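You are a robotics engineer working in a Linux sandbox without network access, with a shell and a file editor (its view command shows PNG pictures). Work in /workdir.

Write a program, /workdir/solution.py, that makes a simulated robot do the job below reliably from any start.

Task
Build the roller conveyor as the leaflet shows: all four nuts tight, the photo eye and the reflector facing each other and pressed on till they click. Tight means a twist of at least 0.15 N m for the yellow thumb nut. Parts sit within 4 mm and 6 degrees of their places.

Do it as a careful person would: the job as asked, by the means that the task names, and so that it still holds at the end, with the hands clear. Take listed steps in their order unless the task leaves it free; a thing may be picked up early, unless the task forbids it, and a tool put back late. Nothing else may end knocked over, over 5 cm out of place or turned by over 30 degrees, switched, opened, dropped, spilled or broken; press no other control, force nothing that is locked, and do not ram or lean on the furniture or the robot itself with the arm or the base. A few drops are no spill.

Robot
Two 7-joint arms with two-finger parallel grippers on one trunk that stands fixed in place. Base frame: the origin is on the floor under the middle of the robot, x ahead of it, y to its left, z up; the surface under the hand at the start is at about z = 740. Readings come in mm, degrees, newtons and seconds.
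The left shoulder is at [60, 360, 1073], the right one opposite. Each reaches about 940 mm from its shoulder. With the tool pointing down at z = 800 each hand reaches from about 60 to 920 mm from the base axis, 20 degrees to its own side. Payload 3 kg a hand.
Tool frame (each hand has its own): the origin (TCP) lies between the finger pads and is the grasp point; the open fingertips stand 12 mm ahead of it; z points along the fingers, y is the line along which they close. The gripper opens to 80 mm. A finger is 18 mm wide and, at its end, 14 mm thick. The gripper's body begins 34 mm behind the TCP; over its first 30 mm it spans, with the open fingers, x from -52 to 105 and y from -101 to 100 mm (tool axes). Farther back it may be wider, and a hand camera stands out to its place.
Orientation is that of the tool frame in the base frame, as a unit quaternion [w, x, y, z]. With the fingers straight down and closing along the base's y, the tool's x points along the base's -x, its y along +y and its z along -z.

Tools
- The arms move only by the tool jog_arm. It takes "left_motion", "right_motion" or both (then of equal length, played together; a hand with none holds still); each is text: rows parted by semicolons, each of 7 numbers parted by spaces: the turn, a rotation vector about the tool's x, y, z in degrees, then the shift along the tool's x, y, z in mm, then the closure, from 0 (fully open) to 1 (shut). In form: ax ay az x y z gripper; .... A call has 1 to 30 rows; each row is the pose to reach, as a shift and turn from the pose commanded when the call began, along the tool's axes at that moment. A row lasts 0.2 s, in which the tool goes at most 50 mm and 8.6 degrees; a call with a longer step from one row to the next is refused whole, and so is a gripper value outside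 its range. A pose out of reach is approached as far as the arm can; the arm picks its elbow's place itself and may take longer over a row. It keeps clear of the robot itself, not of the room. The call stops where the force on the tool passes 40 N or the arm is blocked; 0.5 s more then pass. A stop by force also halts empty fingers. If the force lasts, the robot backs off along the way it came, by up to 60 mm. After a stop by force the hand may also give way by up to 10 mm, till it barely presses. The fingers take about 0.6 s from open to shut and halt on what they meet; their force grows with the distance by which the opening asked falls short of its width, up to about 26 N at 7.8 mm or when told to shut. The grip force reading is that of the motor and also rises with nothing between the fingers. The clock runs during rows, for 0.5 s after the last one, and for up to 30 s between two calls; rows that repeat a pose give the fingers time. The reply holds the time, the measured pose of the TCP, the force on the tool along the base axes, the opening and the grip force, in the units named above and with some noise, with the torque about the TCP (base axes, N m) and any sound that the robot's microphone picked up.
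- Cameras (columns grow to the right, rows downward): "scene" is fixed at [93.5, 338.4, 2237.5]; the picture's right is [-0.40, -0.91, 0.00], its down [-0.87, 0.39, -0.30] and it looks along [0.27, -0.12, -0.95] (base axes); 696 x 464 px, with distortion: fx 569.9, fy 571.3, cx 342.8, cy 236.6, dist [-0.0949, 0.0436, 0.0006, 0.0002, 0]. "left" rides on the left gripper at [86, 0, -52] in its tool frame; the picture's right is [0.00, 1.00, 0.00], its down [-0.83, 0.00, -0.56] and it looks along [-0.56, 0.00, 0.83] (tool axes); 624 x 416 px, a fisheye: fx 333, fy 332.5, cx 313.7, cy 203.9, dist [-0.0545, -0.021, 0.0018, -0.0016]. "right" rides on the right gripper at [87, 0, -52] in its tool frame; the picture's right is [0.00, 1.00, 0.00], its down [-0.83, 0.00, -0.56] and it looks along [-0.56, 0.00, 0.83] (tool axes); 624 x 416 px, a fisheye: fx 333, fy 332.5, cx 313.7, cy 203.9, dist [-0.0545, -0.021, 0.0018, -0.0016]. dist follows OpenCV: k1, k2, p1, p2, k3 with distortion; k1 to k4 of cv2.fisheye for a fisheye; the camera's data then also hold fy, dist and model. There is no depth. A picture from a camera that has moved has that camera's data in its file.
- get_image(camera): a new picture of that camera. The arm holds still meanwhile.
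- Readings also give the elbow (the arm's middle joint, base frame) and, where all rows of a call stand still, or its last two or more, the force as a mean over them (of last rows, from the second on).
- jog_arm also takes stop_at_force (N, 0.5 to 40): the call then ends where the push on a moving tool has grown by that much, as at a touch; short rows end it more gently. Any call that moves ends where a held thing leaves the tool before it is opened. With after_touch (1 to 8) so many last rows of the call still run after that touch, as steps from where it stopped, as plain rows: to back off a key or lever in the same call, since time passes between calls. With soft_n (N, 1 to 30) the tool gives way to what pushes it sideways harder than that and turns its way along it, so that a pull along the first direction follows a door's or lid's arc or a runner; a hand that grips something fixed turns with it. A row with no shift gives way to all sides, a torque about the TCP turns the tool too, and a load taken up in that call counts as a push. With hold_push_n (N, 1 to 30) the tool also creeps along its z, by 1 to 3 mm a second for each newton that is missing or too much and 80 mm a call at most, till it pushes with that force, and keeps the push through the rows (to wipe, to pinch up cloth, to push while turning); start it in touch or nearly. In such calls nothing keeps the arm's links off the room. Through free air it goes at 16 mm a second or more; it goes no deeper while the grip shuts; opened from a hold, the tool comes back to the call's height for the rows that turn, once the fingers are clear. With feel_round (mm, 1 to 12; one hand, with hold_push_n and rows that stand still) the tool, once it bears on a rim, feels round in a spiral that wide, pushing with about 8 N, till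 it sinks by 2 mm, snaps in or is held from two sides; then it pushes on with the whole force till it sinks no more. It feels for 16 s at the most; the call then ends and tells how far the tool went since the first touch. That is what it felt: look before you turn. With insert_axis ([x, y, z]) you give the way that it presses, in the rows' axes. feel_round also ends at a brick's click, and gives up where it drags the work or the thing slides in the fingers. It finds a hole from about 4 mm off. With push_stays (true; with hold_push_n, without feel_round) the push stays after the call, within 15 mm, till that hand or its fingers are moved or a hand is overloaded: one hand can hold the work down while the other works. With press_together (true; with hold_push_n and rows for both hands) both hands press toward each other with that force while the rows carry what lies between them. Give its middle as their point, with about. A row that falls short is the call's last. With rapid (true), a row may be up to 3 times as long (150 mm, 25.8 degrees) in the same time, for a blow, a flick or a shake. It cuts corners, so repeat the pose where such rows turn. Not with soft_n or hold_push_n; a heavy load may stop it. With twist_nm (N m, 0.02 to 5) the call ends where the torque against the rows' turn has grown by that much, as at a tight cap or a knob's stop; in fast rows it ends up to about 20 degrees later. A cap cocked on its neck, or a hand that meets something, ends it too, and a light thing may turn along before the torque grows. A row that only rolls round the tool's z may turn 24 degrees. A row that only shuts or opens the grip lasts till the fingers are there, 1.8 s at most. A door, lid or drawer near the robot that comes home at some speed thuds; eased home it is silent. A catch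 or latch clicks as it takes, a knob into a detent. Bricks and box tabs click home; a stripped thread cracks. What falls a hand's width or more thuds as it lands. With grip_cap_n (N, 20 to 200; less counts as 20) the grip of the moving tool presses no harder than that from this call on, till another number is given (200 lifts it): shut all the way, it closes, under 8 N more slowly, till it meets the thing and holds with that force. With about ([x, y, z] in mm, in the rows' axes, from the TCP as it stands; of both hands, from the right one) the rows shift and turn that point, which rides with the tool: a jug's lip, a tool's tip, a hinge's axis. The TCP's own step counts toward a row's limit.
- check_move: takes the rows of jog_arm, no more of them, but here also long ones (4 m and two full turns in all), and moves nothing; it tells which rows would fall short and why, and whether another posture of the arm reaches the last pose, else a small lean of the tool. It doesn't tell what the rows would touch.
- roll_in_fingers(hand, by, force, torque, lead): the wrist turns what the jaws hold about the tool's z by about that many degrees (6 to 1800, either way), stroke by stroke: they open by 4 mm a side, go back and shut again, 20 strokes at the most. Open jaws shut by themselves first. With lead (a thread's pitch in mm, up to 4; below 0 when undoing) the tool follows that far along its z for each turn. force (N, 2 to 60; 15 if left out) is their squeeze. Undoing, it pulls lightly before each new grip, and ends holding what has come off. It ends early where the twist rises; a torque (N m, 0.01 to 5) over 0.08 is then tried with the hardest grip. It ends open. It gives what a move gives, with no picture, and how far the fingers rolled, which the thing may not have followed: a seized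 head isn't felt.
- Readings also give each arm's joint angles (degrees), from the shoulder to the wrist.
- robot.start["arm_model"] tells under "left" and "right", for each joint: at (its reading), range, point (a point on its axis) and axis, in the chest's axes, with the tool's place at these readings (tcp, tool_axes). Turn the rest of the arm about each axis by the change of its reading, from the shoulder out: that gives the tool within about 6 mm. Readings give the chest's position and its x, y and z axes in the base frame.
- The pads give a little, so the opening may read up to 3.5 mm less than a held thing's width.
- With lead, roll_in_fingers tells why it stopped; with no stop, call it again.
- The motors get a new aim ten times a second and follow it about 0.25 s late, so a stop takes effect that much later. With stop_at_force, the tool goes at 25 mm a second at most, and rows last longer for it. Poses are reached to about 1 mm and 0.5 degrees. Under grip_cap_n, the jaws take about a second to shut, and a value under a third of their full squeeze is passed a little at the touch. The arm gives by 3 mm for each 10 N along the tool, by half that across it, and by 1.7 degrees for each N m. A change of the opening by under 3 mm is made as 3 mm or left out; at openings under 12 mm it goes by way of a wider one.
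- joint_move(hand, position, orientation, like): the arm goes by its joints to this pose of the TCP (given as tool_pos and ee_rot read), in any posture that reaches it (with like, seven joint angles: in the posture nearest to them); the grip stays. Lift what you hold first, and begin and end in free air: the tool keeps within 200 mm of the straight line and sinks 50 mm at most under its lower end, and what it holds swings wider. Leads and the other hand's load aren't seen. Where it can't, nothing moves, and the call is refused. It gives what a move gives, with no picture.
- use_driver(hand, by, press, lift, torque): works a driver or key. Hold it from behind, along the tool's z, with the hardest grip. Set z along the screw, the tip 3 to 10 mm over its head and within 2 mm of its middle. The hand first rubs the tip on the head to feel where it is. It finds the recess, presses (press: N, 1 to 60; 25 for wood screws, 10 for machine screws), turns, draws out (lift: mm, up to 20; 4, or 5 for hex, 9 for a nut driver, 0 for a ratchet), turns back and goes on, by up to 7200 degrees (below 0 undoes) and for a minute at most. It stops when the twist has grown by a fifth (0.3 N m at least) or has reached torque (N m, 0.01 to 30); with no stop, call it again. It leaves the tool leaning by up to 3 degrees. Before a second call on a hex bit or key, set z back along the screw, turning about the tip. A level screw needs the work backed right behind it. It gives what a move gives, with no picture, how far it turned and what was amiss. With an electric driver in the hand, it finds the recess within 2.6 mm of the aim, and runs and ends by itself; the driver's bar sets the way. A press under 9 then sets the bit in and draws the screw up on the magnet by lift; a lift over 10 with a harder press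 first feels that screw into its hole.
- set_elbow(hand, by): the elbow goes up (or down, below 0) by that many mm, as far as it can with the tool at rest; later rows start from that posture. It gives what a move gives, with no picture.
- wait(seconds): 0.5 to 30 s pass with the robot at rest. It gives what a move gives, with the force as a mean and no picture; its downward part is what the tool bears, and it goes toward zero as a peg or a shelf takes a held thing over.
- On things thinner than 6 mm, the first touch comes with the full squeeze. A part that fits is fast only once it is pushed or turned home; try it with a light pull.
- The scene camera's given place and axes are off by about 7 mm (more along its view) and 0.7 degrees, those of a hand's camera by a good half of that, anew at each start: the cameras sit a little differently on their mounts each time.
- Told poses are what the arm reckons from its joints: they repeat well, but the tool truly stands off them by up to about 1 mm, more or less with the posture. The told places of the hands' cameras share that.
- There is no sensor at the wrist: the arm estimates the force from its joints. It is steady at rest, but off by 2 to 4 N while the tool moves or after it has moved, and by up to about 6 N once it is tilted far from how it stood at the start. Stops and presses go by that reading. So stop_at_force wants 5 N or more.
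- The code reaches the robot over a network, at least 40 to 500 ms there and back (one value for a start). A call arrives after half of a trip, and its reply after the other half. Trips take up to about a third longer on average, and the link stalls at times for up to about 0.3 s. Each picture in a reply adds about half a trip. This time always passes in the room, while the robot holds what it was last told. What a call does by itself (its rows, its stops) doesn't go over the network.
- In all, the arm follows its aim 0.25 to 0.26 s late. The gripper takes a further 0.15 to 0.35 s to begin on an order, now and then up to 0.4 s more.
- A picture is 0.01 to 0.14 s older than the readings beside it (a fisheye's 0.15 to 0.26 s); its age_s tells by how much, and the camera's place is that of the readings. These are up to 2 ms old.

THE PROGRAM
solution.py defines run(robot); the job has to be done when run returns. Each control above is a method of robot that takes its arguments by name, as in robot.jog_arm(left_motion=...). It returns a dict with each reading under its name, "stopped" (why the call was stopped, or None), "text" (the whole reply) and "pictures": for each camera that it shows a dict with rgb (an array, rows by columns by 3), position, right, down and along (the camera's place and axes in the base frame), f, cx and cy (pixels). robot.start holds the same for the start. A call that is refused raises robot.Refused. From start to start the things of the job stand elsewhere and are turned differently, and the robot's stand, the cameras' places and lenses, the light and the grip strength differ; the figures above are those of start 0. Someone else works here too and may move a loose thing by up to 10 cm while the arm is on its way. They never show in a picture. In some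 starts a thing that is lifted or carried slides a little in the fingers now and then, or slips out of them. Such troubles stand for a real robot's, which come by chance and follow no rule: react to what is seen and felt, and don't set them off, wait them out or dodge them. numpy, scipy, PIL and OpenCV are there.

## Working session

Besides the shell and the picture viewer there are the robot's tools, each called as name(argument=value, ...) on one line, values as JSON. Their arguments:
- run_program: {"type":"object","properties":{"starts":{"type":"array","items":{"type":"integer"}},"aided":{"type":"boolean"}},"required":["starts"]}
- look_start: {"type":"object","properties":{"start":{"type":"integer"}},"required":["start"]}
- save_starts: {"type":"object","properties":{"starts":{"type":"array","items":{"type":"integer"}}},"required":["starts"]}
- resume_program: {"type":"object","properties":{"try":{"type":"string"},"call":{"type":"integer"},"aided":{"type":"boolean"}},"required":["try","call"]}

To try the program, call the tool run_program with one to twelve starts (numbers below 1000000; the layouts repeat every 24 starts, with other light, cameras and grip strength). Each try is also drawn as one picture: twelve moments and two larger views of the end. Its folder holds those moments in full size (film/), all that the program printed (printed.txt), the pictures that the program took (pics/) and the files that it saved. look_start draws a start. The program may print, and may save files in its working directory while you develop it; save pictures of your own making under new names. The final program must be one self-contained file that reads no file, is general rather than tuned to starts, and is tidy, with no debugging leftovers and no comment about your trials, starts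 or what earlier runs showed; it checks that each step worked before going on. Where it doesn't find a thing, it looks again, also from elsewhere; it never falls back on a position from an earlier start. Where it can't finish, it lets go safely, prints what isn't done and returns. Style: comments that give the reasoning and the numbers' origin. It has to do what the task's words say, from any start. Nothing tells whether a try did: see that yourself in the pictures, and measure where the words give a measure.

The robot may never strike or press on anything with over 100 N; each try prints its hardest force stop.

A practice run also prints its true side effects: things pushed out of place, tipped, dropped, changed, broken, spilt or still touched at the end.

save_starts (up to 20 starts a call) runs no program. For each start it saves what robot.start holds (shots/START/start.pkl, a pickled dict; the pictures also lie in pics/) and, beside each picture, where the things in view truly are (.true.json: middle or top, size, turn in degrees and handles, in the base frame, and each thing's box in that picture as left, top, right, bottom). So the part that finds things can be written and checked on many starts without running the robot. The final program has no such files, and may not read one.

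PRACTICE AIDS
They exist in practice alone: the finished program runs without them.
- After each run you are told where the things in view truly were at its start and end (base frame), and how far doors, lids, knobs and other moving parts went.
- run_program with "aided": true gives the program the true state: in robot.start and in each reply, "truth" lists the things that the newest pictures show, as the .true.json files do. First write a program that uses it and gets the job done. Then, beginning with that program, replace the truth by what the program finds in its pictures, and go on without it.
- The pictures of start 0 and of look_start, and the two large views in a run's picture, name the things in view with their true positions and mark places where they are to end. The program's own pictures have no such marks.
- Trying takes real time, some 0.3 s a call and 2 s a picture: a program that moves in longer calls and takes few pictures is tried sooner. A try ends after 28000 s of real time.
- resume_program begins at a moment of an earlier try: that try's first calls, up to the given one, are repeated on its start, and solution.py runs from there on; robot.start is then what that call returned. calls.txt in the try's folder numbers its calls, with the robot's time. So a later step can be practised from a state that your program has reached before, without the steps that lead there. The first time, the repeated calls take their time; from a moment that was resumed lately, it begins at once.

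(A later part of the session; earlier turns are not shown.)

```bash
cd /workdir && cat src/40_plate.py src/45_shapes.py
```

```text
def darkness(grey, size):
    """How much darker than its surroundings each spot narrower than `size` pixels is, from 0 to 1."""
    around = cv2.morphologyEx(grey, cv2.MORPH_CLOSE, np.ones((size, size), np.uint8))
    return np.clip(1 - grey / np.maximum(around, 25), 0, 1)


def find_plate(view):
    """The plate's pose by sliding its hole pattern over a top view, and the share of holes that fit."""
    xs, ys = np.arange(-330.0, 330), np.arange(-480.0, 480)
    grey = view.rgb.astype(np.float32).mean(2)

    def holes_on(frame):
        uv = view.project(sheet(frame, xs, ys))
        return (np.minimum(darkness(view.sample(grey, uv), 9), 0.4) * view.inside(uv)).astype(np.float32)

    # The grid's spectrum gives its turn and its apparent pitch, and so the plate's distance.
    frame = pose((630, 0, BENCH + PLATE_LEVEL))
    spectrum = np.abs(np.fft.fft2(holes_on(frame), (2048, 2048)))
    yaw, scale = np.meshgrid(np.arange(-40, 40, 0.1), np.arange(0.9, 1.1, 0.002))
    wave = 2048 / (PITCH * scale) * np.exp(1j * np.radians(yaw))
    power = np.prod([ndimage.map_coordinates(spectrum, [w.real, w.imag], order=1, mode="grid-wrap")
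                     for w in (wave, wave * 1j)], 0)
    k = power.argmax()
    level = view.eye[2] + (frame[2, 3] - view.eye[2]) / scale.flat[k]
    frame = pose((630, 0, level), rot(Z, yaw.flat[k]))
    pattern = np.zeros((221, 385), np.float32)
    for x in HOLE_X:
        pattern[int(round(110 + x)), np.round(192 + HOLE_Y).astype(int)] = 1
    # A hole is darker than the sheet half a pitch beside it; shadows and edges cancel out this way.
    pattern = cv2.GaussianBlur(pattern - np.roll(pattern, (6, 6), (0, 1)), (0, 0), 1.0)
    score = cv2.matchTemplate(holes_on(frame), pattern, cv2.TM_CCORR)
    i, j = np.unravel_index(score.argmax(), score.shape)
    plate = register(view, frame @ pose((xs[i + 110], ys[j + 192], 0)))[0]
    if plate is None:
        return None, 0.0
    # The grid repeats, so the match may be whole holes off. The right shift is the one in which
    # holes show just where the bars would not hide them.
    spots = sheet(plate, (np.arange(23) - 11) * PITCH, (np.arange(36) - 17.5) * PITCH)
    middle = view.sample(grey, view.project(spots))
    beside = [view.sample(grey, view.project(spots + plate[:3, :2] @ d)) for d in ((6, 0), (-6, 0), (0, 6), (0, -6))]
    hole = (middle < 0.8 * np.min(beside, 0)) * 2.0 - 1
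    hole *= view.inside(view.project(spots))
    choices = []
    for i in range(9):
        for j in range(9):
            T = plate @ pose(((i - 4) * PITCH, (j - 4) * PITCH, 0))
            seen = ~frame_boxes().moved(T).hide(view.eye, spots[i:i + 15, j:j + 28] + 2 * Z)
            choices.append(((hole[i:i + 15, j:j + 28] * seen).sum() / 420, T))
    score, plate = max(choices, key=lambda c: c[0])
    return plate, score


def register(view, plate):
    """Where the plate is in this view, to about 0.1 mm, given its pose within a third of a pitch.

    Returns the pose and the number of holes it rests on, or (None, 0)."""
    cell = 25
    steps = (np.arange(cell) - cell // 2) * PITCH / cell
    xs, ys = (HOLE_X[:, None] + steps).ravel(), (HOLE_Y[:, None] + steps).ravel()
    holes = sheet(np.eye(4), HOLE_X, HOLE_Y).reshape(-1, 3)
    grey = view.rgb.astype(np.float32).mean(2)
    u, v = np.meshgrid(steps, steps, indexing="ij")
    border = np.maximum(np.abs(u), np.abs(v)) > 4.6

    def cells(image):
        return image.reshape(15, cell, 28, cell).transpose(0, 2, 1, 3).reshape(-1, cell, cell)

    change = np.zeros(6)
    for attempt in range(4):
        T = plate @ nudge(change)
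        uv = view.project(sheet(T, xs, ys))
        top = view.sample(grey, uv)
        seen = cells(view.inside(uv)).all((1, 2))
        if seen.sum() < 20:
            return None, 0
        if attempt == 0:
            mean = cells(darkness(top, 17))[seen].mean(0)
            change[:2] = [np.angle((mean * np.exp(2j * np.pi * w / PITCH)).sum()) * PITCH / (2 * np.pi) for w in (u, v)]
            continue
        patch = cells(top)
        bright = np.maximum(np.median(patch[:, border], 1), 20)[:, None, None]
        dark = 1 - patch / bright
        weight = np.clip(dark - 0.2, 0, 0.4) * ~border
        total = weight.sum((1, 2)) + 1e-6
        du, dv = (weight * u).sum((1, 2)) / total, (weight * v).sum((1, 2)) / total
        area = total / 0.4 * (PITCH / cell) ** 2
        # Only whole holes on a clean piece of sheet count: a half hidden one would seem displaced.
        good = seen & (area > 9) & (area < 34) & (np.percentile(np.abs(dark[:, border]), 96, 1) < 0.22)
        if good.sum() < 14:
            return None, 0
        found = view.project(apply(T, holes + np.c_[du, dv, 0 * du]))[good]

        def error(c):
            # The weak pull toward the given pose only matters where few holes are seen.
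            return np.r_[(view.project(apply(plate @ nudge(c), holes[good])) - found).ravel(), c[:3] / 15, c[3:] / 1.5]

        fit = least_squares(error, change, loss="cauchy", f_scale=0.4)
        change = fit.x
        count = int((norm(fit.fun[:-6].reshape(-1, 2)) < 0.6).sum())
    return (plate @ nudge(change), count) if count >= 14 else (None, 0)


def fit_mount(sightings):
    """The plate's pose and the camera's error on its mount, from (camera pose, plate as it seemed) pairs.

    The scales are the scatter of single sightings and, for the mount, what the task says of it."""
    def plate(x):
        return pose(x[:3], rot(Z, x[3]))

    def error(x):
        misses = [inv(plate(x)) @ T @ nudge(x[4:]) @ inv(T) @ seen for T, seen in sightings]
        misses = [np.r_[M[:3, 3] / 0.3, turn_vector(M[:3, :3]) / 0.1] for M in misses]
        return np.r_[np.ravel(misses), (x[2] - BENCH - PLATE_LEVEL) / 2, x[4:] / [3, 3, 7, 0.3, 0.3, 0.3]]

    first = sightings[0][1]
    x = least_squares(error, np.r_[first[:3, 3], heading(first[:3, 0]), np.zeros(6)], loss="soft_l1").x
    return plate(x), nudge(x[4:])
class Prism:
    """A convex piece of a part: its face planes, and sample points on its edges and faces."""

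    def __init__(self, outline, low, high, colour, T=np.eye(4)):
        a = np.c_[outline, np.zeros(len(outline))]
        b = np.roll(a, -1, 0)
        side = np.cross(b - a, Z) / norm(b - a)[:, None]
        edges, faces = [], []           # (point, tangent, one face's normal, the other's), (point, normal)

        def steps(length, spacing):
            n = max(int(length / spacing), 1)
            return (np.arange(n) + 0.5) / n

        marks = np.diff(np.r_[0, np.cumsum(norm(b - a))] // 3)      # about one edge point in 3 mm all round
        for i, n in enumerate(side):
            length = norm(b[i] - a[i])
            if high - low > 1:
                edges += [(a[i] + Z * (low + s * (high - low)), Z, side[i - 1], n) for s in steps(high - low, 3)]
                if length > 5 or (i % 3 == 0 and len(a) > 8):
                    faces += [(a[i] + t * (b[i] - a[i]) + Z * (low + s * (high - low)), n)
                              for s in steps(high - low, 5) for t in steps(length, 5)]
            for z, cap in ((low, -Z), (high, Z)) if marks[i] or high - low < 1 else ():
                edges += [(a[i] + t * (b[i] - a[i]) + z * Z, (b[i] - a[i]) / length, n, cap) for t in steps(length, 3)]
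        corner, span = a.min(0), a.max(0) - a.min(0)
        for p in (corner + span * (s, t, 0) for s in steps(span[0], 4) for t in steps(span[1], 4)):
            if (((p - a) * side).sum(1) < -1).all():
                faces += [(p + low * Z, -Z), (p + high * Z, Z)]
        self.edges, self.faces = np.array(edges) @ T[:3, :3].T, np.array(faces).reshape(-1, 2, 3) @ T[:3, :3].T
        self.edges[:, 0] += T[:3, 3]
        self.faces[:, 0] += T[:3, 3]
        self.normals = np.vstack([side, -Z, Z]) @ T[:3, :3].T
        self.offsets = np.r_[(side * a).sum(1), -low, high] + self.normals @ T[:3, 3]
        self.colour = colour
        middle, half = T @ pose(corner + span / 2 + Z * (low + high) / 2), (span + Z * (high - low)) / 2
        # Two crossed boxes cover a thick drum more closely than one.
        cuts = [(1, 0.71, 1), (0.71, 1, 1)] if len(a) > 8 and half[0] > 9 and half[2] > 2 else [(1, 1, 1)]
        self.boxes = Boxes((middle, half * cut) for cut in cuts if half.min() > 0.5)

    def hides(self, eye, points):
        room, rate = self.offsets - 0.02 - self.normals @ eye, (points - eye) @ self.normals.T + 1e-9
        t = room / rate
        enter, leave = np.where(rate < 0, t, 0).max(1), np.where(rate > 0, t, 9).min(1)
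        return (enter < leave) & (enter < 0.999)


def block(xs, ys, zs, colour, bevel=0.0):
    corners = np.array([(xs[0], ys[0]), (xs[1], ys[0]), (xs[1], ys[1]), (xs[0], ys[1])], float)
    if bevel:
        corners = [c + bevel * unit(corners[(i + d) % 4] - c) for i, c in enumerate(corners) for d in (-1, 1)]
    return Prism(corners, *zs, colour)


def drum(radius, axis, span, colour, at=(0, 0, 0)):
    angle = np.arange(30) * np.pi / 15
    R = np.eye(3) if axis is Z else rot(Y, 90)
    return Prism(radius * np.c_[np.cos(angle), np.sin(angle)], *span, colour, pose(at, R))


class Shape:
    """A part's form as prisms. Those thinner than a millimetre are marks on it, such as the mouth of a hole."""

    def __init__(self, *pieces):
        self.pieces = pieces
        self.boxes = sum((p.boxes for p in pieces), Boxes())
        self.edges = np.vstack([p.edges for p in pieces])
        self.faces = np.vstack([p.faces for p in pieces])
        self.edge_colour = np.concatenate([np.full(len(p.edges), p.colour) for p in pieces])
        self.face_colour = np.concatenate([np.full(len(p.faces), p.colour) for p in pieces])

    def open_to(self, view, T, points, screens):
        eye = apply(inv(T), view.eye)
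        seen = view.sees(apply(T, points) + 0.8 * unit(view.eye - T[:3, 3]), screens)
        for piece in self.pieces:
            seen &= ~piece.hides(eye, points)
        return seen

    def outline(self, view, T, screens):
        """The edge points that show: place, outward direction in the picture, and the colour inside the rim."""
        p, tangent, one, other = self.edges.transpose(1, 0, 2)
        toward = unit(apply(inv(T), view.eye) - p)
        a, b = (one * toward).sum(1), (other * toward).sum(1)
        rim = (a > 0) != (b > 0)
        crease = (np.minimum(a, b) > 0.25) & ((one * other).sum(1) < 0.5)
        keep = np.flatnonzero(rim | crease)
        keep = keep[self.open_to(view, T, p[keep], screens)]
        uv = view.project(apply(T, p[keep]))
        along = unit(view.project(apply(T, p[keep] + 0.1 * tangent[keep])) - uv)
        normal = along[:, ::-1] * (1, -1)
        outward = view.project(apply(T, p[keep] + 0.1 * (one + other)[keep])) - uv
        normal *= np.sign((normal * outward).sum(1) + 1e-12)[:, None]
        return p[keep], normal, self.edge_colour[keep] * rim[keep]

    def exposure(self, view, T, screens):
        """The share of the part's near side that the picture shows."""
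        p, n = self.faces.transpose(1, 0, 2)
        facing = p[(unit(apply(inv(T), view.eye) - p) * n).sum(1) > 0.3]
        return self.open_to(view, T, facing, screens).mean()

    def likeness(self, views, T, screens=None, alone=False, shaded=False):
        """How well the part's colours show where it would be (0 to 1).

        alone: and not all round it too. shaded: under the hand, where white may look grey and grey black."""
        found, colours = [np.zeros(0)], [np.zeros(0, int)]
        for view in views:
            p, n = self.faces.transpose(1, 0, 2)
            keep = np.flatnonzero(((unit(apply(inv(T), view.eye) - p) * n).sum(1) > 0.3) & (self.face_colour != ANY))
            keep = keep[self.open_to(view, T, p[keep], screens)]
            for colour in set(self.face_colour[keep]):
                mine = p[keep[self.face_colour[keep] == colour]]
                tint = view.tint[PLAIN if shaded and colour in (GREY, WHITE) else colour]
                found.append(view.sample(tint, view.project(apply(T, mine))[None])[0])
                colours.append(np.full(len(mine), colour))
            if alone:
                p, normal, colour = self.outline(view, T, screens)
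                main = self.pieces[0].colour
                beyond = view.project(apply(T, p)) + normal * 3 * view.focal / norm(view.eye - T[:3, 3])
                if (colour == main).any():
                    found.append(1 - view.sample(view.tint[main], beyond[None, colour == main])[0])
                    colours.append(np.full(len(found[-1]), ANY))
        found, colours = np.concatenate(found), np.concatenate(colours)
        if not len(found):
            return 0.0
        # Small patches of another colour, like the lens, tell a part's ends apart, so they count for more.
        weight = 1 / np.sqrt(np.bincount(colours)[colours] + 5)
        return float(found @ weight / weight.sum())


def fit(shape, T, views, doubt, axes=np.eye(3), screens=None, trust=0.0):
    """Moves a shape from the pose T till its edges lie on those of the pictures.

    doubt is how far T may be off along and about `axes` (mm, degrees; 0 holds it fixed). Returns the
    pose and how well it shows there (0 to 1), by the share of edge points that found an edge and by
    the colours. Shade and glare change colours, so the more trust that it is there, the less they count."""
    doubt = np.array(doubt, float)
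    free = np.flatnonzero(doubt)
    centre = pose(T[:3, 3], axes)
    dice = np.random.default_rng(0)

    def posed(x):
        change = np.zeros(6)
        change[free] = x * doubt[free]
        return centre @ nudge(change) @ inv(centre) @ T

    x, share = np.zeros(len(free)), 0.0
    for width in (1.0, 0.3, 0.0, 0.0):
        traces = [(view, *shape.outline(view, posed(x), screens)) for view in views]
        traces = [t for t in traces if len(t[1]) > 3]
        if sum(len(t[1]) for t in traces) < 12:
            return T, 0.0
        here, near = posed(x), [posed(x + 0.01 * e) for e in np.eye(len(x))]
        slopes = np.vstack([np.stack([((view.project(apply(N, p)) - view.project(apply(here, p))) * normal).sum(1)
                                      for N in near], 1) for view, p, normal, _ in traces]) / 0.01
        reach = int(np.clip(2.5 * width * np.percentile(norm(slopes), 90), 4, 60))
        strength, evidence = (np.vstack(e) for e in zip(*(
            across_edges(view, view.project(apply(here, p)), normal, colour, reach) for view, p, normal, colour in traces)))
        rows = np.arange(len(slopes))
        if width:
            # A random search that narrows round its best guesses is not caught by a stray edge nearby.
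            step, spread = np.zeros(len(x)), np.full(len(x), width)
            for _ in range(5):
                blur = max(0.25 * np.median(norm(slopes * spread)), 0.6)
                profile = ndimage.gaussian_filter1d(evidence, 2 * blur, axis=1) * np.sqrt(1 + blur * blur)
                tries = step + spread * dice.standard_normal((500, len(x)))
                at = np.clip(np.rint(2 * (tries @ slopes.T + reach)).astype(int), 0, 4 * reach)
                score = profile[rows, at].mean(1) - 0.004 * ((x + tries) ** 2).sum(1)
                best = tries[np.argsort(-score)[:20]]
                step, spread = best[:6].mean(0), 0.3 * spread + 0.8 * best.std(0)
        else:
            offsets = np.arange(-2 * reach, 2 * reach + 1) / 2
            peak = np.clip((strength * np.exp(-offsets ** 2 / 8)).argmax(1), 3, len(offsets) - 4)
            hill = strength[rows[:, None], peak[:, None] + np.arange(-3, 4)]
            hill = np.maximum(hill - 0.5 * hill.max(1, keepdims=True), 1e-6)
            miss = offsets[peak] + hill @ np.arange(-3, 4) / 2 / hill.sum(1)
            sure, step = np.clip(evidence[rows, peak], 0, 1), np.zeros(len(x))
            for _ in range(6):
                # Neighbouring points err together, so each counts as if it were good to only 2 pixels.
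                weight = sure / (1 + ((miss - slopes @ step) / 0.6) ** 2) / 4
                step = np.linalg.solve(slopes.T @ (weight[:, None] * slopes) + np.eye(len(x)), slopes.T @ (weight * miss) - x)
            share = float(((np.abs(miss - slopes @ step) < 1.2) & (sure > 0.2)).mean())
        x = x + step
    return posed(x), np.sqrt(share * (trust + (1 - trust) * shape.likeness(views, posed(x), screens, shaded=trust > 0)))


def across_edges(view, uv, normal, colours, reach):
    """On lines across the edge points, in half pixels: the picture's slope, and the evidence for this edge."""
    lines = uv[:, None] + np.arange(-2 * reach - 3, 2 * reach + 4)[:, None] / 2 * normal[:, None]
    rgb = view.sample(view.smooth, lines)
    strength = norm(rgb[:, 4:-2] - rgb[:, 2:-4])
    evidence = strength / (strength + 0.05 * (norm(rgb[:, 3:-3]) + 60))
    for colour in set(colours) - {ANY}:
        mine = colours == colour
        tint = view.sample(view.tint[colour], lines[mine])
        evidence[mine] = 0.7 * evidence[mine] + 0.6 * (tint[:, :-6] - tint[:, 6:])
    return strength, evidence * view.inside(lines[:, 3:-3])
```

```bash
cd /workdir && cat src/50_parts.py src/55_search.py
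```

```text
UPRIGHT = np.eye(3)


class Kind:
    """A sort of part.

    rests: the turns in which it can lie; twins: the turns that leave it looking the same;
    bulk: the half sizes of its body without pins or tabs; grips: (the hand's pose in the part's
    frame, the width between the pads, a cost, whether the part can be mounted in this grip);
    rise: how far over its seat it is clear of the frame; push: the force that seats it."""

    def __init__(self, name, count, colour, shape, rests, twins=(UPRIGHT,), bulk=(), grips=(), rise=0.0, push=0.0):
        self.name, self.count, self.colour, self.shape, self.rests = name, count, colour, shape, rests
        self.twins = np.array([pose(R=R) for R in twins])
        self.bulk, self.rise, self.push = np.array(bulk, float), rise, push
        self.grips, self.widths, self.costs, self.mounts = (np.array([grip[i] for grip in grips]) for i in range(4))
        self.corners = np.vstack([apply(B, half * CORNERS) for B, half in shape.boxes.items])

    def lying(self, R, x=0.0, y=0.0, level=BENCH):
        return pose((x, y, level - (self.corners @ R[2]).min()), R)


PITCHES = (0, -15, 15, -30, 30, -45, 45)
END_FOR_END = (UPRIGHT, rot(Z, 180))


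def roller(name, count, colour):
    ends = [drum(radius, X, sorted((s * a, s * b)), tint)
            for s in (-1, 1) for radius, a, b, tint in ((10.4, 40, 43, BLACK), (3, 43, 56.5, ANY))]
    # With the TCP 5 mm over the axle the fingers just pass between two rollers in their slots.
    grips = [(pose((x, 0, z), hand_down(0, pitch)), 22, (x / 35) ** 2 + (z - 5) / 4, True)
             for x in (0, -14, 14, -28, 28) for z in (5, 7) for pitch in PITCHES]
    return Kind(name, count, colour, Shape(drum(11, X, (-40, 40), colour), *ends), [UPRIGHT],
                [rot(X, roll) @ R for roll in (0, -8, 8, -15, 15) for R in END_FOR_END], (43, 11, 11), grips, 17, 6)


def sensor(name, colour, shape, face, thickness):
    """The sensors lie on their sides and stand on the posts, so the hand takes them at a slant."""
    def around(centre, R, width, cost, mounts):
        return [(pose(centre, R @ rot(Y, pitch)) @ pose((0, 0, -9)), width, cost, mounts) for pitch in range(0, 360, 15)]

    grips = []
    for R in END_FOR_END:
        for z, cost in ((4.5, 0), (9, 0.4), (12, 1)):
            grips += around((face, 0, z), R @ rot(Z, 90), thickness, cost, True)
            grips += around((0, 0, z), R, 24, cost, True)
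    for R in (rot(X, 90), rot(X, -90)):
        grips += around((0, 0, 0), R, 42, 0.5, False)
    rests = [rot(Y, 90) @ rot(Z, turn) for turn in (90, -90, 0, 180)] + [UPRIGHT, rot(X, 180)]
    return Kind(name, 1, colour, shape, rests, bulk=(12 + 2 * face, 12, 21), grips=grips, rise=15, push=15)


# The parts as measured in close pictures. Long ones lie along their x; the two sensors stand along
# their z and look along their x.
BLUE_ROLLER, GREY_ROLLER = roller("blue roller", 2, BLUE), roller("grey roller", 6, GREY)
RAIL = Kind(
    "guide rail", 2, WHITE,
    Shape(block((-148, 148), (-7, 7), (-8, 8), WHITE),
          *(drum(3.7, Z, (z - 0.1, z + 0.1), ANY, (x, 0, 0)) for x in (-114, 114) for z in (-8, 8))),
    [UPRIGHT, rot(X, 90)], END_FOR_END, (148, 7, 8),
    # Held off its middle toward the camera, the rail shows its near hole in the picture.
    [(pose((x, 0, 9), hand_down(0, pitch)), 14, ((x + 30) / 35) ** 2, x < 0 and abs(pitch) < 20)
     for x in (-38, -54, -70, 0) for pitch in PITCHES], 28, 8)
NUT = Kind(
    "thumb nut", 4, YELLOW,
    Shape(drum(11.9, Z, (-3, 8), YELLOW), drum(8, Z, (-8, -3), ANY), drum(3.1, Z, (8, 8.1), ANY)),
    [UPRIGHT, rot(X, 180), rot(Y, 90)], [rot(Z, yaw) for yaw in range(0, 360, 10)], (12.3, 12.3, 8),
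    [(pose((0, 0, z), hand_down(0, pitch)), 24.6, (z - 7) / 4, pitch == 0 and z < 10)
     for z in (7, 9.5, 13) for pitch in PITCHES + (-8, 8, -22, 22)], 13, 5)
STOP = Kind(
    "end stop", 1, RED,
    Shape(block((-45, 45), (-10, 10), (-23.7, 23.7), RED),
          *(block(xs, (-4, 4), (-12.9, 3.4), RED) for xs in ((-58, -45), (45, 58)))),
    [UPRIGHT, rot(X, 90), rot(X, 180)], END_FOR_END, (45, 10, 23.7),
    [(pose((x, 0, 17), hand_down(0, pitch)), 20, (x / 20) ** 2, abs(x) < 20 and abs(pitch) < 20)
     for x in (0, -16, 16, -32, 32) for pitch in PITCHES], 18, 15)
EYE = sensor("photo eye", BLACK, Shape(
    block((-11.8, 11.8), (-11.6, 11.6), (-20.8, 20), BLACK, 1.2), drum(9, X, (11.8, 16), RED, (0, 0, 7))), 2.1, 27.8)
REFLECTOR = sensor("reflector", ORANGE, Shape(
    block((-11.8, 11.8), (-11.6, 11.6), (-20.8, -11), ORANGE, 1.2), block((-6.6, 6.8), (-11.6, 11.6), (-11, 20), ORANGE, 0.8),
    block((6.8, 7.1), (-10, 10), (-7.5, 19), GREY)), 0.2, 13.7)
TRAY = Kind("tray", 2, WOOD, Shape(block((-90, 90), (-39, 39), (-4, 4), WOOD)), [UPRIGHT])
TRAY_PEGS = Boxes(box((-80, 80), ys, (4, 9)) for ys in ((-37, -25), (25, 37)))
ROLLERS, SENSORS = (BLUE_ROLLER, GREY_ROLLER), (REFLECTOR, EYE)
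PARTS = (RAIL, STOP, REFLECTOR, NUT, BLUE_ROLLER, GREY_ROLLER, EYE)


class Thing:
    def __init__(self, kind, T):
        self.kind, self.T = kind, T
        self.misses = 0         # failed tries to take it; each asks for more room at the next
        self.sought = False     # whether it has been looked for since it was lost

    def boxes(self):
        return (self.kind.shape.boxes + (TRAY_PEGS if self.kind is TRAY else Boxes())).moved(self.T)


def all_boxes(things):
    return sum((thing.boxes() for thing in things), Boxes())


def leaflet_steps(blue_slots, reflector_side):
    """Steps 2 to 7 of the leaflet: for each sort of part its seats in the frame, in working order."""
    # Each grey roller goes next to one that is in, so that few have to pass between two neighbours.
    grey_slots = sorted(set(range(8)) - set(blue_slots), key=lambda i: min(abs(i - j) for j in blue_slots))
    middle = np.mean(STUD_Y)

    def post(side):
        return [pose((side * POST_X, POST_Y, POST_SEAT + 21), rot(Z, 90 + 90 * side))]

    return [(BLUE_ROLLER, [pose((0, SLOT_Y[i], AXLE)) for i in blue_slots]),
            (GREY_ROLLER, [pose((0, SLOT_Y[i], AXLE)) for i in grey_slots]),
            (RAIL, [pose((x, middle, BAR_TOP + 8), rot(Z, 90)) for x in (BAR_X, -BAR_X)]),
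            (NUT, [pose((x, y, BAR_TOP + 24)) for x in (BAR_X, -BAR_X) for y in STUD_Y]),
            (STOP, [pose((0, STOP_Y, STOP_SEAT + 23.7))]),
            (REFLECTOR, post(reflector_side)), (EYE, post(-reflector_side))]
class Chart:
    """The pictures laid over one another on a level, in the frame's axes, to search for outlines in."""
    STEP = 2.0

    def __init__(self, views, plate, level, xs, ys, screens):
        self.xs, self.ys = np.arange(*xs, self.STEP), np.arange(*ys, self.STEP)
        self.frame = pose((*plate[:2, 3], level), plate[:3, :3])
        points = sheet(self.frame, self.xs, self.ys)
        self.layers = []
        for view in views:
            toward = view.eye - points
            # A steep, near view shows a thing best and displaces its top least.
            weight = view.sees(points, screens) * (toward[..., 2] / norm(toward)) ** 6 * (400 / toward[..., 2]) ** 2
            self.layers.append((view, view.project(points), weight.astype(np.float32)))
        self.weight = sum(layer[2] for layer in self.layers)

    def shows(self, *colours):
        """From 1 where one of the colours shows to -1 where none does; 0 where nothing was seen."""
        total = sum(weight * view.sample(np.minimum(sum(view.tint[c] for c in colours), 1), uv)
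                    for view, uv, weight in self.layers)
        return (2 * total - self.weight) / (self.weight + 1e-3)

    def peaks(self, image, stencil, reach, yaws, count, least):
        """The poses at which stencil(x, y) fits the image best, with their scores."""
        grid = np.arange(-reach, reach + 1, self.STEP)
        best, turn = np.full(image.shape, -9, np.float32), np.zeros(image.shape)
        for yaw in yaws:
            kernel = stencil(*(sheet(np.eye(4), grid, grid) @ rot(Z, yaw)).transpose(2, 0, 1)[:2])
            score = cv2.filter2D(image, -1, kernel.astype(np.float32), borderType=cv2.BORDER_CONSTANT)
            turn[score > best] = yaw
            best = np.maximum(best, score)
        tops = np.argwhere((best == ndimage.maximum_filter(best, 9)) & (best > least))
        tops = sorted(map(tuple, tops), key=lambda k: -best[k])[:count]
        return [self.frame @ pose((self.xs[i], self.ys[j], 0), rot(Z, turn[i, j])) for i, j in tops]


def patch(length, width):
    """A stencil for a patch of this size that stands apart; a perfect fit scores 1."""
    def stencil(x, y):
        out = np.maximum(np.abs(x) - length / 2, np.abs(y) - width / 2)
        inside, around = out < -1, (out > 3) & (out < 9)
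        return 0.65 * inside / inside.sum() - 0.35 * around / around.sum()
    return stencil


def best_views(views, point, screens, count=3):
    def merit(view):
        toward = view.eye - point
        around = point + 14 * np.array([X, -X, Y, -Y, Z])
        return view.sees(around, screens).mean() ** 3 * (toward[2] / norm(toward)) ** 2 / norm(toward)
    ranked = sorted(((merit(view), i) for i, view in enumerate(views)), reverse=True)
    return [views[i] for m, i in ranked[:count] if m > 0.08 * ranked[0][0]]


def laid_flat(kind, T):
    """The pose T set squarely on the bench or on a tray, or None if it leans or lies at another height."""
    up = max((T[:3, :3] @ rest[2] for rest in kind.rests), key=lambda up: up[2])
    for level in (BENCH, BENCH + 8):
        flat = kind.lying(rot(np.cross(up, Z), np.degrees(1)) @ T[:3, :3], *T[:2, 3], level)
        if norm(up[:2]) < 0.045 and abs(flat[2, 3] - T[2, 3]) < 3:
            return flat
    return None


def settle_on(kind, T, views, screens, doubt=4.0, trust=0.0):
    """Fits a loose thing near the pose T. Returns its pose and how well it shows there (0 to 1)."""
    axes = level_frame(T)[:3, :3]
    spin = 0 if kind is NUT and abs(T[2, 2]) > 0.9 else min(25 * doubt / np.abs(kind.corners).max(), 12)
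    flat = laid_flat(kind, T)
    # Height and tilt show only in two views or more. A roller often has an end on a tray.
    if flat is None or kind in ROLLERS and len(views) > 1:
        free = 3 if len(views) > 1 else 0.5
        T, score = fit(kind.shape, T, views, [doubt, doubt, free, 0 if kind in ROLLERS else free, free, spin], axes, screens, trust)
        flat = laid_flat(kind, T)
        if flat is None:
            return T, score
    return fit(kind.shape, flat, views, [doubt, doubt, 0.3, 0, 0, spin], axes, screens, trust)


def recognise(kind, spot, views, screens):
    """The best pose of this kind of thing at a spot that the chart suggests, and its score."""
    views = best_views(views, spot[:3, 3], screens)
    if not views:
        return spot, 0.0
    yaws = range(0, 360, 20) if kind in SENSORS else (0, 180) if kind is STOP else (0,)
    levels = (BENCH, BENCH + 8) if kind in ROLLERS else (BENCH,)
    guesses = [kind.lying(spot[:3, :3] @ rot(Z, yaw) @ rest, *spot[:2, 3], level)
               for rest in kind.rests for yaw in yaws for level in levels]
    if len(guesses) > 8:
        guesses = sorted(guesses, key=lambda T: -kind.shape.likeness(views[:2], T, screens, alone=True))[:8]
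    fits = [settle_on(kind, T, views, screens) for T in guesses]
    return max(fits, key=lambda f: f[1] + 0.02 * (abs(f[0][2] @ np.r_[kind.rests[0][2], 0]) > 0.9))


def likely_spots(chart, kind, taken, count):
    """Where the chart shows a patch of this kind's size and colour, apart from the boxes that are taken."""
    length, width = np.abs(kind.rests[0] @ np.ptp(kind.corners, axis=0))[:2]
    length = 88 if kind is STOP or kind in ROLLERS else length      # without pins and tabs
    yaws = (0,) if kind is NUT else np.arange(0, 180, min(500 / length, 15))
    image, points = chart.shows(kind.colour), sheet(chart.frame, chart.xs, chart.ys)
    for B, half in taken.items:
        covered = (np.abs((points - B[:3, 3]) @ B[:3, :3]) < half + 3 + 20 * np.abs(B[2, :3])).all(-1)
        image[covered] = 0 if kind is TRAY else -0.3                # a tray may go on under the things
    return chart.peaks(image, patch(length, width), 2 * int(np.hypot(length, width) / 4) + 12, yaws, count, 0.3)


LEAFLET = Shape(block((0, 2), (-210.5, 210.5), (0, 297), WHITE))        # an A3 sheet, leaning back 28 degrees


def find_leaflet(chart, views, screens):
    """The leaflet's pose, by its lower edge: white behind it, and bench before it and beside it."""
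    def stencil(x, y):
        inside = (np.abs(y) < 208) & (x > 1) & (x < 14)
        around = ((np.abs(y) < 208) & (x < -1) & (x > -9)) | ((np.abs(np.abs(y) - 228) < 14) & (np.abs(x) < 14))
        return 0.5 * inside / inside.sum() - 0.5 * around / around.sum()

    fits = [fit(LEAFLET, pose((*spot[:2, 3], BENCH), spot[:3, :3] @ rot(Y, LEAFLET_LEAN)), views,
                [3, 6, 0, 0, 0.3, 1.2], screens=screens, trust=1)
            for spot in chart.peaks(chart.shows(WHITE, GREY), stencil, 246, np.arange(-35, 36, 1.0), 2, 0.4)]
    T, score = max(fits, key=lambda f: f[1], default=(None, 0))
    return T if score > 0.7 else None


def read_leaflet(view, leaflet):
    """From the panel FROM ABOVE: the slots of the blue rollers, and the side (x) of the reflector's post.

    The panel draws the frame at 0.345 of its size, and its four yellow nuts serve as marks."""
    def on_panel(x, y, shift):
        drawn = np.stack(np.broadcast_arrays(0, 0.345 * y - 135.2, 0.345 * x + 46.7), -1)
        return apply(leaflet, drawn + shift)

    def colour_at(image, points):
        return view.sample(image, view.project(points)) * view.sees(points)

    shifts = np.array(list(product([0], np.arange(-12, 12.1, 0.5), np.arange(-8, 8.1, 0.5))))
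    nuts = np.array([(x + a, y + b) for x in (-BAR_X, BAR_X) for y in STUD_Y for a, b in ((7, 0), (-7, 0), (0, 7), (0, -7))])
    shade = shades(view.rgb) - view.neutral
    blueness = shade[..., 1] - shade[..., 0]
    marks = -colour_at(blueness, on_panel(*nuts.T, shifts[:, None])).clip(-1, 0).reshape(-1, 4, 4).mean(2)
    k = marks.sum(1).argmax()
    slots = colour_at(blueness, on_panel(np.arange(-30, 31, 5.0), SLOT_Y[:, None], shifts[k])).mean(1)
    posts = colour_at(blueness, on_panel(np.array([[-POST_X], [POST_X]]), POST_Y + np.arange(-6, 7, 3.0), shifts[k])).mean(1)
    order = np.argsort(-slots)
    if marks[k].min() < 0.25 or slots[order[1]] - slots[order[2]] < 0.25 or abs(posts[0] - posts[1]) < 0.3:
        return None
    return sorted(order[:2]), 1 if posts[1] < posts[0] else -1
```

```bash
cd /workdir && cat src/60_planner.py src/65_pilot.py
```

```text
PARK = {"left": pose((380, 420, 1100), hand_down(0, -10)), "right": pose((380, -370, 1100), hand_down(0, -10))}
GROUND = Boxes([box((-2000, 2000), (-2000, 2000), (BENCH - 200, BENCH))])
COLUMNS = Boxes(box((-100, 150), (y - 90, y + 90), (BENCH, 1160)) for y in (-360, 360))      # under the shoulders
FINGER_PLAY = 6.0       # the least by which the fingers open wider than a part that they come down on


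class Site:
    """What is known of the bench and the things on it."""

    def __init__(self):
        self.plate = self.bench = self.steps = None
        self.loose, self.mounted = [], []
        # Until they are found, the frame counts as a layer all over the bench and the leaflet as its far part.
        self.frame = Boxes([box((0, 1200), (-900, 900), (BENCH, 860))])
        self.tall = Boxes([box((780, 1200), (-900, 900), (BENCH, 1005))])
        self.walls = Boxes()
        self.lost = []          # things that have gone from their places
        self.doubts = []        # spots round which things may not lie as they are noted

    def things(self, *but):
        return self.frame + self.tall + all_boxes(t for t in self.loose + self.mounted if t not in but)

    def obstacles(self, *but):
        return self.things(*but) + self.walls + COLUMNS

    def around(self, arm, below=15):
        """What an arm's links may meet: the tall things, and the other arm where it waits, with some room below."""
        other = PARK["right" if arm.side == "left" else "left"]
        return self.tall + self.walls + Boxes([box((-330, 115), (-110, 110), (-below, 330))]).moved(pose(other[:3, 3]))

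    def on_bench(self, points, margin):
        T, half = self.bench
        return (np.abs(apply(inv(T), points))[..., :2] < half[:2] - margin).all(-1)

    def strike_off(self, thing):
        self.loose.remove(thing)
        self.lost.append(thing)
        thing.sought = False

    def note(self, thing):
        """Adds a find. If one of its kind has gone, this is taken to be that one, with its failures."""
        lost = [other for other in self.lost if other.kind is thing.kind]
        if lost:
            former = min(lost, key=lambda other: apart(other.T, thing.T)[0])
            self.lost.remove(former)
            thing.misses = former.misses
        self.loose.append(thing)

    def has_room(self, kind, T):
        """Whether a thing can have its middle there: on the bench, and not within another thing."""
        others = all_boxes(t for t in self.loose + self.mounted if (t.kind is TRAY) == (kind is TRAY))
        return self.on_bench(T[:3, 3], 0) and others.gap(T[:3, 3]) > 4

    def empty_seats(self):
        """In working order: the sort of part, its seat, and all the seats of that step."""
        return [(kind, seat, seats) for kind, seats in self.steps for seat in seats
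                if not any(apart(thing.T, self.plate @ seat)[0] < 1 for thing in self.mounted)]

    def missing(self):
        return {kind: kind.count - sum(t.kind is kind for t in self.loose + self.mounted) for kind in PARTS + (TRAY,)}


Carry = namedtuple("Carry", "cost thing arm width take target")     # take: the hand's pose; target: the part's
Push = namedtuple("Push", "cost thing arm start stroke")


class Planner:
    """Chooses grips and pushes. Everything stands on the bench, so a free pose is free from above too."""

    def __init__(self, site, arms):
        self.site, self.arms = site, arms
        self.dice = np.random.default_rng(0)

    def effort(self, arm, poses):
        """A cost for the arm's posture at each pose; infinite where it doesn't reach or has no room."""
        costs = np.full(len(poses), np.inf)
        near = np.flatnonzero(norm(poses[:, :3, 3] - 207 * poses[:, :3, 2] - arm.kin.shoulder) < 830)
        if len(near):
            q, reached = arm.kin.solve(poses[near])
            # An arm that worked under the other one could not rise from there.
            costs[near] = np.where(reached & (arm.kin.gap(q, self.site.around(arm, 360)) > 10), arm.kin.strain(q), np.inf)
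        return costs

    def holds(self, kind, T, obstacles, usable=True, least=1.5, seated=False):
        """For each arm and each of the kind's grips: the cost of holding a part at the pose T, and the hand's pose."""
        H = T @ kind.twins[:, None] @ kind.grips
        cost = np.where((lean(H) < 62) & usable, kind.costs + (lean(H) / 45) ** 2, np.inf)
        own = kind.shape.boxes.moved(T) + GROUND
        for width in set(kind.widths):
            mine = np.isfinite(cost) & (kind.widths == width)
            # The seats leave little room by design, but there the hand's place is known best.
            hand = hand_boxes(width + (2 if seated else FINGER_PLAY))
            room = hand.clearance(H[mine], obstacles, 8.0)
            free = room > (0.5 if seated else least)
            free[free] = hand.clearance(H[mine][free], own, 2.0) > (0.5 if seated else 1.4)
            cost[mine] += np.where(free, (0.5 if seated else 3) * (1 - room / 8) ** 2, np.inf)
        some, grips, result = np.isfinite(cost), np.arange(len(kind.grips)), {}
        for arm in self.arms:
            total = cost.copy()
            total[some] += self.effort(arm, H[some])
            result[arm] = total.min(0), H[total.argmin(0), grips]
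        return result

    def seat_holds(self, kind, seat):
        return self.holds(kind, self.site.plate @ seat, self.site.obstacles(), kind.mounts, seated=True)

    def standing_holds(self, kind):
        """Like seat_holds, for standing a sensor up on the open bench, from where any post is in reach."""
        H = kind.lying(UPRIGHT) @ kind.grips
        clear = (hand_boxes(30).clearance(H, GROUND, 2.0) > 1.4) & kind.mounts
        return {arm: (np.where(clear, kind.costs + 5, np.inf), H) for arm in self.arms}

    def takes(self, thing, T, obstacles):
        return self.holds(thing.kind, T, obstacles, least=1.5 + min(thing.misses, 4))

    def link(self, thing, takes, puts):
        """The cheapest way to take a thing and put it down with one arm in one grip, or None."""
        costs = np.array([takes[arm][0] + puts[arm][0] - thing.kind.costs for arm in self.arms])
        a, k = self.choose(costs, thing)
        if not np.isfinite(costs[a, k]):
            return None
        take, put = takes[self.arms[a]][1][k], puts[self.arms[a]][1][k]
        return Carry(costs[a, k] + thing.misses, thing, self.arms[a], thing.kind.widths[k], take, put @ inv(take) @ thing.T)

    def choose(self, costs, thing):
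        """The cheapest arm and way; after failures partly by chance, so that the same is not tried for ever."""
        luck = self.dice.random(costs.shape) + self.dice.random((len(costs), 1))
        return np.unravel_index((costs + max(thing.misses - 1, 0) * luck).argmin(), costs.shape)

    def worth(self, thing, T, obstacles, seat=None):
        """The cost of taking a thing at the pose T, and of mounting it: 5 more if that needs a change of grip."""
        takes = self.takes(thing, T, obstacles)
        taking = min(costs.min() for costs, _ in takes.values())
        direct = self.link(thing, takes, seat) if seat else None
        return min(direct.cost if direct else np.inf, taking + (5 if seat else 0))

    def free_places(self, kind, obstacles, away_from=None):
        """Spot by spot, the best first: the poses in which a part could lie there on the open bench."""
        site = self.site
        spots = sheet(pose((*site.plate[:2, 3], BENCH + 5), site.plate[:3, :3]),
                      np.arange(-300, 301, 15.0), np.arange(-510, 511, 15.0)).reshape(-1, 3)
        spots = spots[site.on_bench(spots, 45) & (away_from.boxes().gap(spots) > 150 if away_from else True)]
        room = obstacles.gap(spots)
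        # Open ground is best, and near the frame both arms reach.
        merit = np.where(room > 32, np.minimum(room, 75) / 25 - norm(spots - site.plate[:3, 3]) / 200, -np.inf)
        rests = kind.rests[:2] + [UPRIGHT] if kind in SENSORS else kind.rests[:1]
        yaws = range(0, 30 if kind is NUT else 360 if kind in SENSORS else 180, 30)
        while np.isfinite(merit).any():
            spot = spots[merit.argmax()]
            merit[norm(spots - spot) < 60] = -np.inf
            poses = np.array([kind.lying(site.plate[:3, :3] @ rot(Z, yaw) @ rest, *spot[:2]) for rest, yaw in product(rests, yaws)])
            free = kind.shape.boxes.clearance(poses, obstacles) > 15
            if away_from:
                free &= kind.shape.boxes.clearance(poses, away_from.boxes(), 141.0) > 140
            yield [T for T in poses[free] if site.on_bench(apply(T, kind.corners), 25).all()]

    def set_aside(self, thing, seat=None, away_from=None):
        """Carries a thing to a free spot: one from which it can be mounted, or one out of another's way."""
        kind, obstacles = thing.kind, self.site.obstacles(thing)
        takes = self.takes(thing, thing.T, obstacles)
        usable = np.isfinite(np.minimum(*(costs for costs, _ in takes.values())))
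        best = None
        for tried, poses in zip(range(14 * usable.any()), self.free_places(kind, obstacles, away_from)):
            if best and best.cost < 4 + tried:
                break
            for T in poses:
                carry = self.link(thing, takes, self.holds(kind, T, obstacles, usable, 4.0))
                if not carry or (best and carry.cost > best.cost):
                    continue
                onward = self.link(thing, self.holds(kind, T, obstacles, least=5.0), seat) if seat else None
                if onward or not seat:
                    best = cheapest([best, carry._replace(cost=carry.cost + (onward.cost if onward else 0))])
        return best

    def resting_place(self, arm):
        """A pose on the open bench into which the arm can bring its load as it holds it now."""
        thing, obstacles = arm.load, self.site.obstacles(arm.load)
        hand = hand_boxes(arm.width + FINGER_PLAY)
        for poses in self.free_places(thing.kind, obstacles):
            targets = (np.reshape(poses, (-1, 1, 4, 4)) @ thing.kind.twins).reshape(-1, 4, 4)
            hands = targets @ inv(arm.grip)
            costs = self.effort(arm, hands) + (lean(hands) / 30) ** 2
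            costs[(hand.clearance(hands, obstacles, 6.0) < 5) | (hand.clearance(hands, GROUND, 1.0) < 0.5)] = np.inf
            # After a failure some spots are passed over, as an unseen thing may lie in the best one.
            if costs.min(initial=np.inf) < 6 and self.dice.random() * (1 + thing.misses) < 1.5:
                return targets[costs.argmin()]
        return thing.T

    def pushes(self, thing, T, obstacles):
        """For each side of a part at the pose T, the pushes that are free, from the shortest to the longest."""
        kind, hand, least = thing.kind, hand_boxes(0), 1.0 + 0.5 * min(thing.misses, 3)
        lengths = np.array([12, 24, 36, 50, 65, 80, 100, 120, 145, 170, 200.0])
        own = kind.shape.boxes.moved(T) + GROUND
        for yaw in range(0, 360, 45 if kind is NUT else 90):
            D = level_frame(T) @ pose(R=rot(Z, yaw))
            way = D[:3, 0]
            # The part may graze things on its way, as it may do already where it lies.
            places = np.array([shifted(T, length * way) for length in np.r_[0, lengths]])
            room = kind.shape.boxes.clearance(places, obstacles, 1.0)
            free = (room[1:] > min(room[0], 0) - 2.5) & [self.site.on_bench(apply(P, kind.corners), 20).all() for P in places[1:]]
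            if not free[0]:
                continue
            starts, costs = pushing_poses(*(kind.bulk if kind is NUT else np.abs(D[:3, :3].T @ T[:3, :3]) @ kind.bulk).round(1))
            starts = D @ starts
            good = hand.clearance(starts, obstacles, 2.6) > least
            good[good] = hand.clearance(starts[good], own, 1.1) > 1
            good[good] = hand.clearance(shifted_all(starts[good], 3 * way), own, 0.0) > -0.5
            starts, costs = starts[good], costs[good]
            efforts = np.array([self.effort(arm, starts) for arm in self.arms])
            best = np.argsort(costs + efforts.min(0))[:40]
            starts, costs, efforts = starts[best], costs[best], efforts[:, best]
            room, side = hand.clearance(starts, obstacles, 6.0), []
            for length in lengths[:np.cumprod(free).sum()]:
                ends = shifted_all(starts, (length + 3) * way)
                room = np.minimum(room, hand.clearance(ends, obstacles, 6.0))
                efforts = np.maximum(efforts, [self.effort(arm, ends) for arm in self.arms])
                total = np.where(room > least, costs + efforts + 2 * (1 - room / 6) ** 2 + length / 80, np.inf)
                if not np.isfinite(total).any():
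                    break
                a, k = self.choose(total, thing)
                side.append(Push(total[a, k] + thing.misses, thing, self.arms[a], starts[k], (length + 3) * way))
            yield side

    def free_by_pushing(self, thing, T, obstacles, seat=None, depth=1):
        """The first of at most `depth` pushes after which the thing can be gripped, or None."""
        options = []
        for side in self.pushes(thing, T, obstacles):
            for push in side if depth == 1 else side[::-3]:
                there = shifted(T, push.stroke - 3 * unit(push.stroke))
                if depth == 1:
                    rest = self.worth(thing, there, obstacles, seat)
                else:
                    rest = (self.free_by_pushing(thing, there, obstacles, seat, depth - 1) or [np.inf])[0]
                options.append(push._replace(cost=push.cost + rest))
                if rest < 2:
                    break
        return cheapest(options)

    def next_move(self, things, seat_pose):
        """What to do next to get one of the things into the seat, and whether that move mounts it."""
        site, kind = self.site, things[0].kind
        seat = self.seat_holds(kind, seat_pose)
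        direct = cheapest(self.link(t, self.takes(t, t.T, site.obstacles(t)), seat) for t in things)
        if direct and direct.cost < 7:
            return direct, True
        move = cheapest(self.set_aside(t, seat) for t in things)
        if not move and kind in SENSORS:
            move = self.set_aside(things[0], self.standing_holds(kind))
        if not move or move.cost > 9:
            pushes = [self.free_by_pushing(t, t.T, site.obstacles(t), seat) for t in things]
            # A push has to bring a gain, or a thing might go to and fro.
            move = cheapest([move] + [p for p in pushes if p and p.cost < self.worth(p.thing, p.thing.T, site.obstacles(p.thing), seat)])
        if direct and (not move or direct.cost < move.cost + 3):
            return direct, True
        return move, False

    def precaution(self, kind, seats):
        """A move that frees a thing which would be much harder to get once the parts of this step are in their seats."""
        site = self.site
        parts = [t for t in site.loose if t.kind is not TRAY]
        now = site.obstacles(*parts)
        later = now + all_boxes(Thing(kind, site.plate @ S) for S in seats)
        for thing in parts:
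            trouble = self.trouble(thing, later)
            if trouble > 7 and trouble > self.trouble(thing, now) + 4:
                move = self.set_aside(thing) or self.free_by_pushing(thing, thing.T, site.obstacles(thing)) or self.make_room([thing])
                if move:
                    return move
        return None

    def trouble(self, thing, obstacles):
        """The cost of getting hold of a thing, after a push if need be."""
        cost = self.worth(thing, thing.T, obstacles)
        return cost if np.isfinite(cost) else (self.free_by_pushing(thing, thing.T, obstacles) or [np.inf])[0]

    def make_room(self, things):
        """A move for things that can be neither gripped nor pushed free as they lie."""
        site = self.site
        pairs = [(thing.boxes().clearance(np.eye(4)[None], other.boxes(), 200.0)[0], thing, other)
                 for thing in things for other in site.loose if other is not thing and other.kind is not TRAY]
        pairs = [pair[1:] for pair in sorted(pairs, key=lambda pair: pair[0]) if pair[0] < 130]
        for thing, other in pairs:
            move = np.isfinite(self.trouble(thing, site.obstacles(thing, other))) and self.set_aside(other, away_from=thing)
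            if move:
                return move
        move = None
        for thing in things:
            move = move or self.free_by_pushing(thing, thing.T, site.obstacles(thing), depth=2)
        for thing, other in pairs:
            move = move or self.set_aside(other, away_from=thing)
        for _, other in pairs:
            if not np.isfinite(self.worth(other, other.T, site.obstacles(other))):
                move = move or self.free_by_pushing(other, other.T, site.obstacles(other))
        return move


@cache
def pushing_poses(length, width, height):
    """Poses of the shut hand 3 mm behind a box of these half sizes, to push it along x, with their costs."""
    pads = np.array(list(product(np.linspace(-9, 9, 13), np.linspace(-14, 14, 15), np.linspace(-7, 12, 20))))
    slants = (0, -10, 10, -20, 20, -30, 30, -40, 40)
    poses, costs = [], []
    for yaw, sideways, forward in product(range(0, 360, 90), slants[:7], slants):
        R = rot(X, sideways) @ rot(Y, forward) @ hand_down(yaw)
        points = pads @ R.T
        # The least depth still clears the plate behind a rail; pushed higher up than it is long, a part tips.
        for depth in (d for d in (3.3, 6.5, 9.2, 17, 32) if 2 < 2 * height - d < 2 * length):
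            up = height - depth - points[:, 2].min()
            low = points[points[:, 2] + up < height]
            front = low[low[:, 0] > low[:, 0].max() - 1, 1]
            if np.ptp(front) > min(10, width):          # pushed at one point, it would turn
                poses.append(pose((-length - 3 - low[:, 0].max(), -(front.min() + front.max()) / 2, up), R))
                costs.append((sideways / 25) ** 2 + (forward / 40) ** 2 + 4 / depth)
    return np.array(poses).reshape(-1, 4, 4), np.array(costs)


def cheapest(moves):
    return min((move for move in moves if move and np.isfinite(move.cost)), key=lambda move: move.cost, default=None)


def shifted_all(poses, d):
    return pose(d) @ poses
class Pilot:
    """Takes the hands through free air. One arm works at a time while the other waits at its side."""

    def __init__(self, site, arms):
        self.site, self.arms = site, arms

    def travel(self, arm, T):
        self.park(*(other for other in self.arms if other is not arm))
        self.fly(arm, T)

    def park(self, *arms):
        for arm in sorted(arms, key=lambda arm: abs(arm.T[1, 3])):
            if apart(arm.T, PARK[arm.side])[0] > 10:
                self.fly(arm, PARK[arm.side])

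    def fly(self, arm, T):
        """Straight up, across at the lowest height that is clear, and straight down to T."""
        site = self.site
        # If need be, it leaves it to the robot to keep one arm off the other.
        for around, level, inward in product((site.around(arm), site.tall + site.walls), range(860, 1141, 40), (0, 100)):
            up, over = raised(arm.aim, level), raised(T, level)
            # Beside a wall or the leaflet the hand first draws in, to have room for turning.
            start, end = (shifted(P, inward * unit(((480, 0, 0) - P[:3, 3]) * (1, 1, 0))) for P in (up, over))
            sides = np.array([shifted(P, share * (Q - P)[:3, 3]) for P, Q in ((up, start), (over, end)) for share in (0, 0.3, 0.6, 1)])
            if not self.is_clear(arm, sides, around):
                continue
            (first,), _ = arm.kin.solve(start[None], arm.q)
            last, reached = arm.kin.solve(np.array([end, over]))
            if not (reached.all() and self.can_swing(arm, first, last[0], around)):
                continue
            self.straight(arm, up, start)
            if self.can_swing(arm, arm.q, last[0], around):
                # Hops of at most 60 degrees a joint keep the arm close to the path that was checked.
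                hops = int(np.abs((last[0] - arm.q) * (1, 1, 1, 1, 1, 1, 0.5)).max() / 60) + 1
                for q in np.linspace(arm.q, last[0], hops + 1)[1:-1]:
                    arm.swing(arm.kin.poses(q[None])[0], q)
                arm.swing(end, last[0])
                return self.straight(arm, over, T)
        raise Setback(f"the {arm.side} arm has no free way")

    @staticmethod
    def straight(arm, *poses):
        for T in poses:
            if apart(arm.aim, T)[0] > 0.5:
                arm.move(T, 150)

    def is_clear(self, arm, poses, around):
        body = arm.body()
        return (body.clearance(poses, self.site.things(arm.load), 18.0).min() > 17
                and body.clearance(poses, around + COLUMNS, 1.0).min() > 0)

    def can_swing(self, arm, first, last, around):
        path = np.linspace(first, last, int(np.abs(last - first).max() / 3) + 2)
        return arm.kin.gap(path, around).min() > -10 and self.is_clear(arm, arm.kin.poses(path), around)
```

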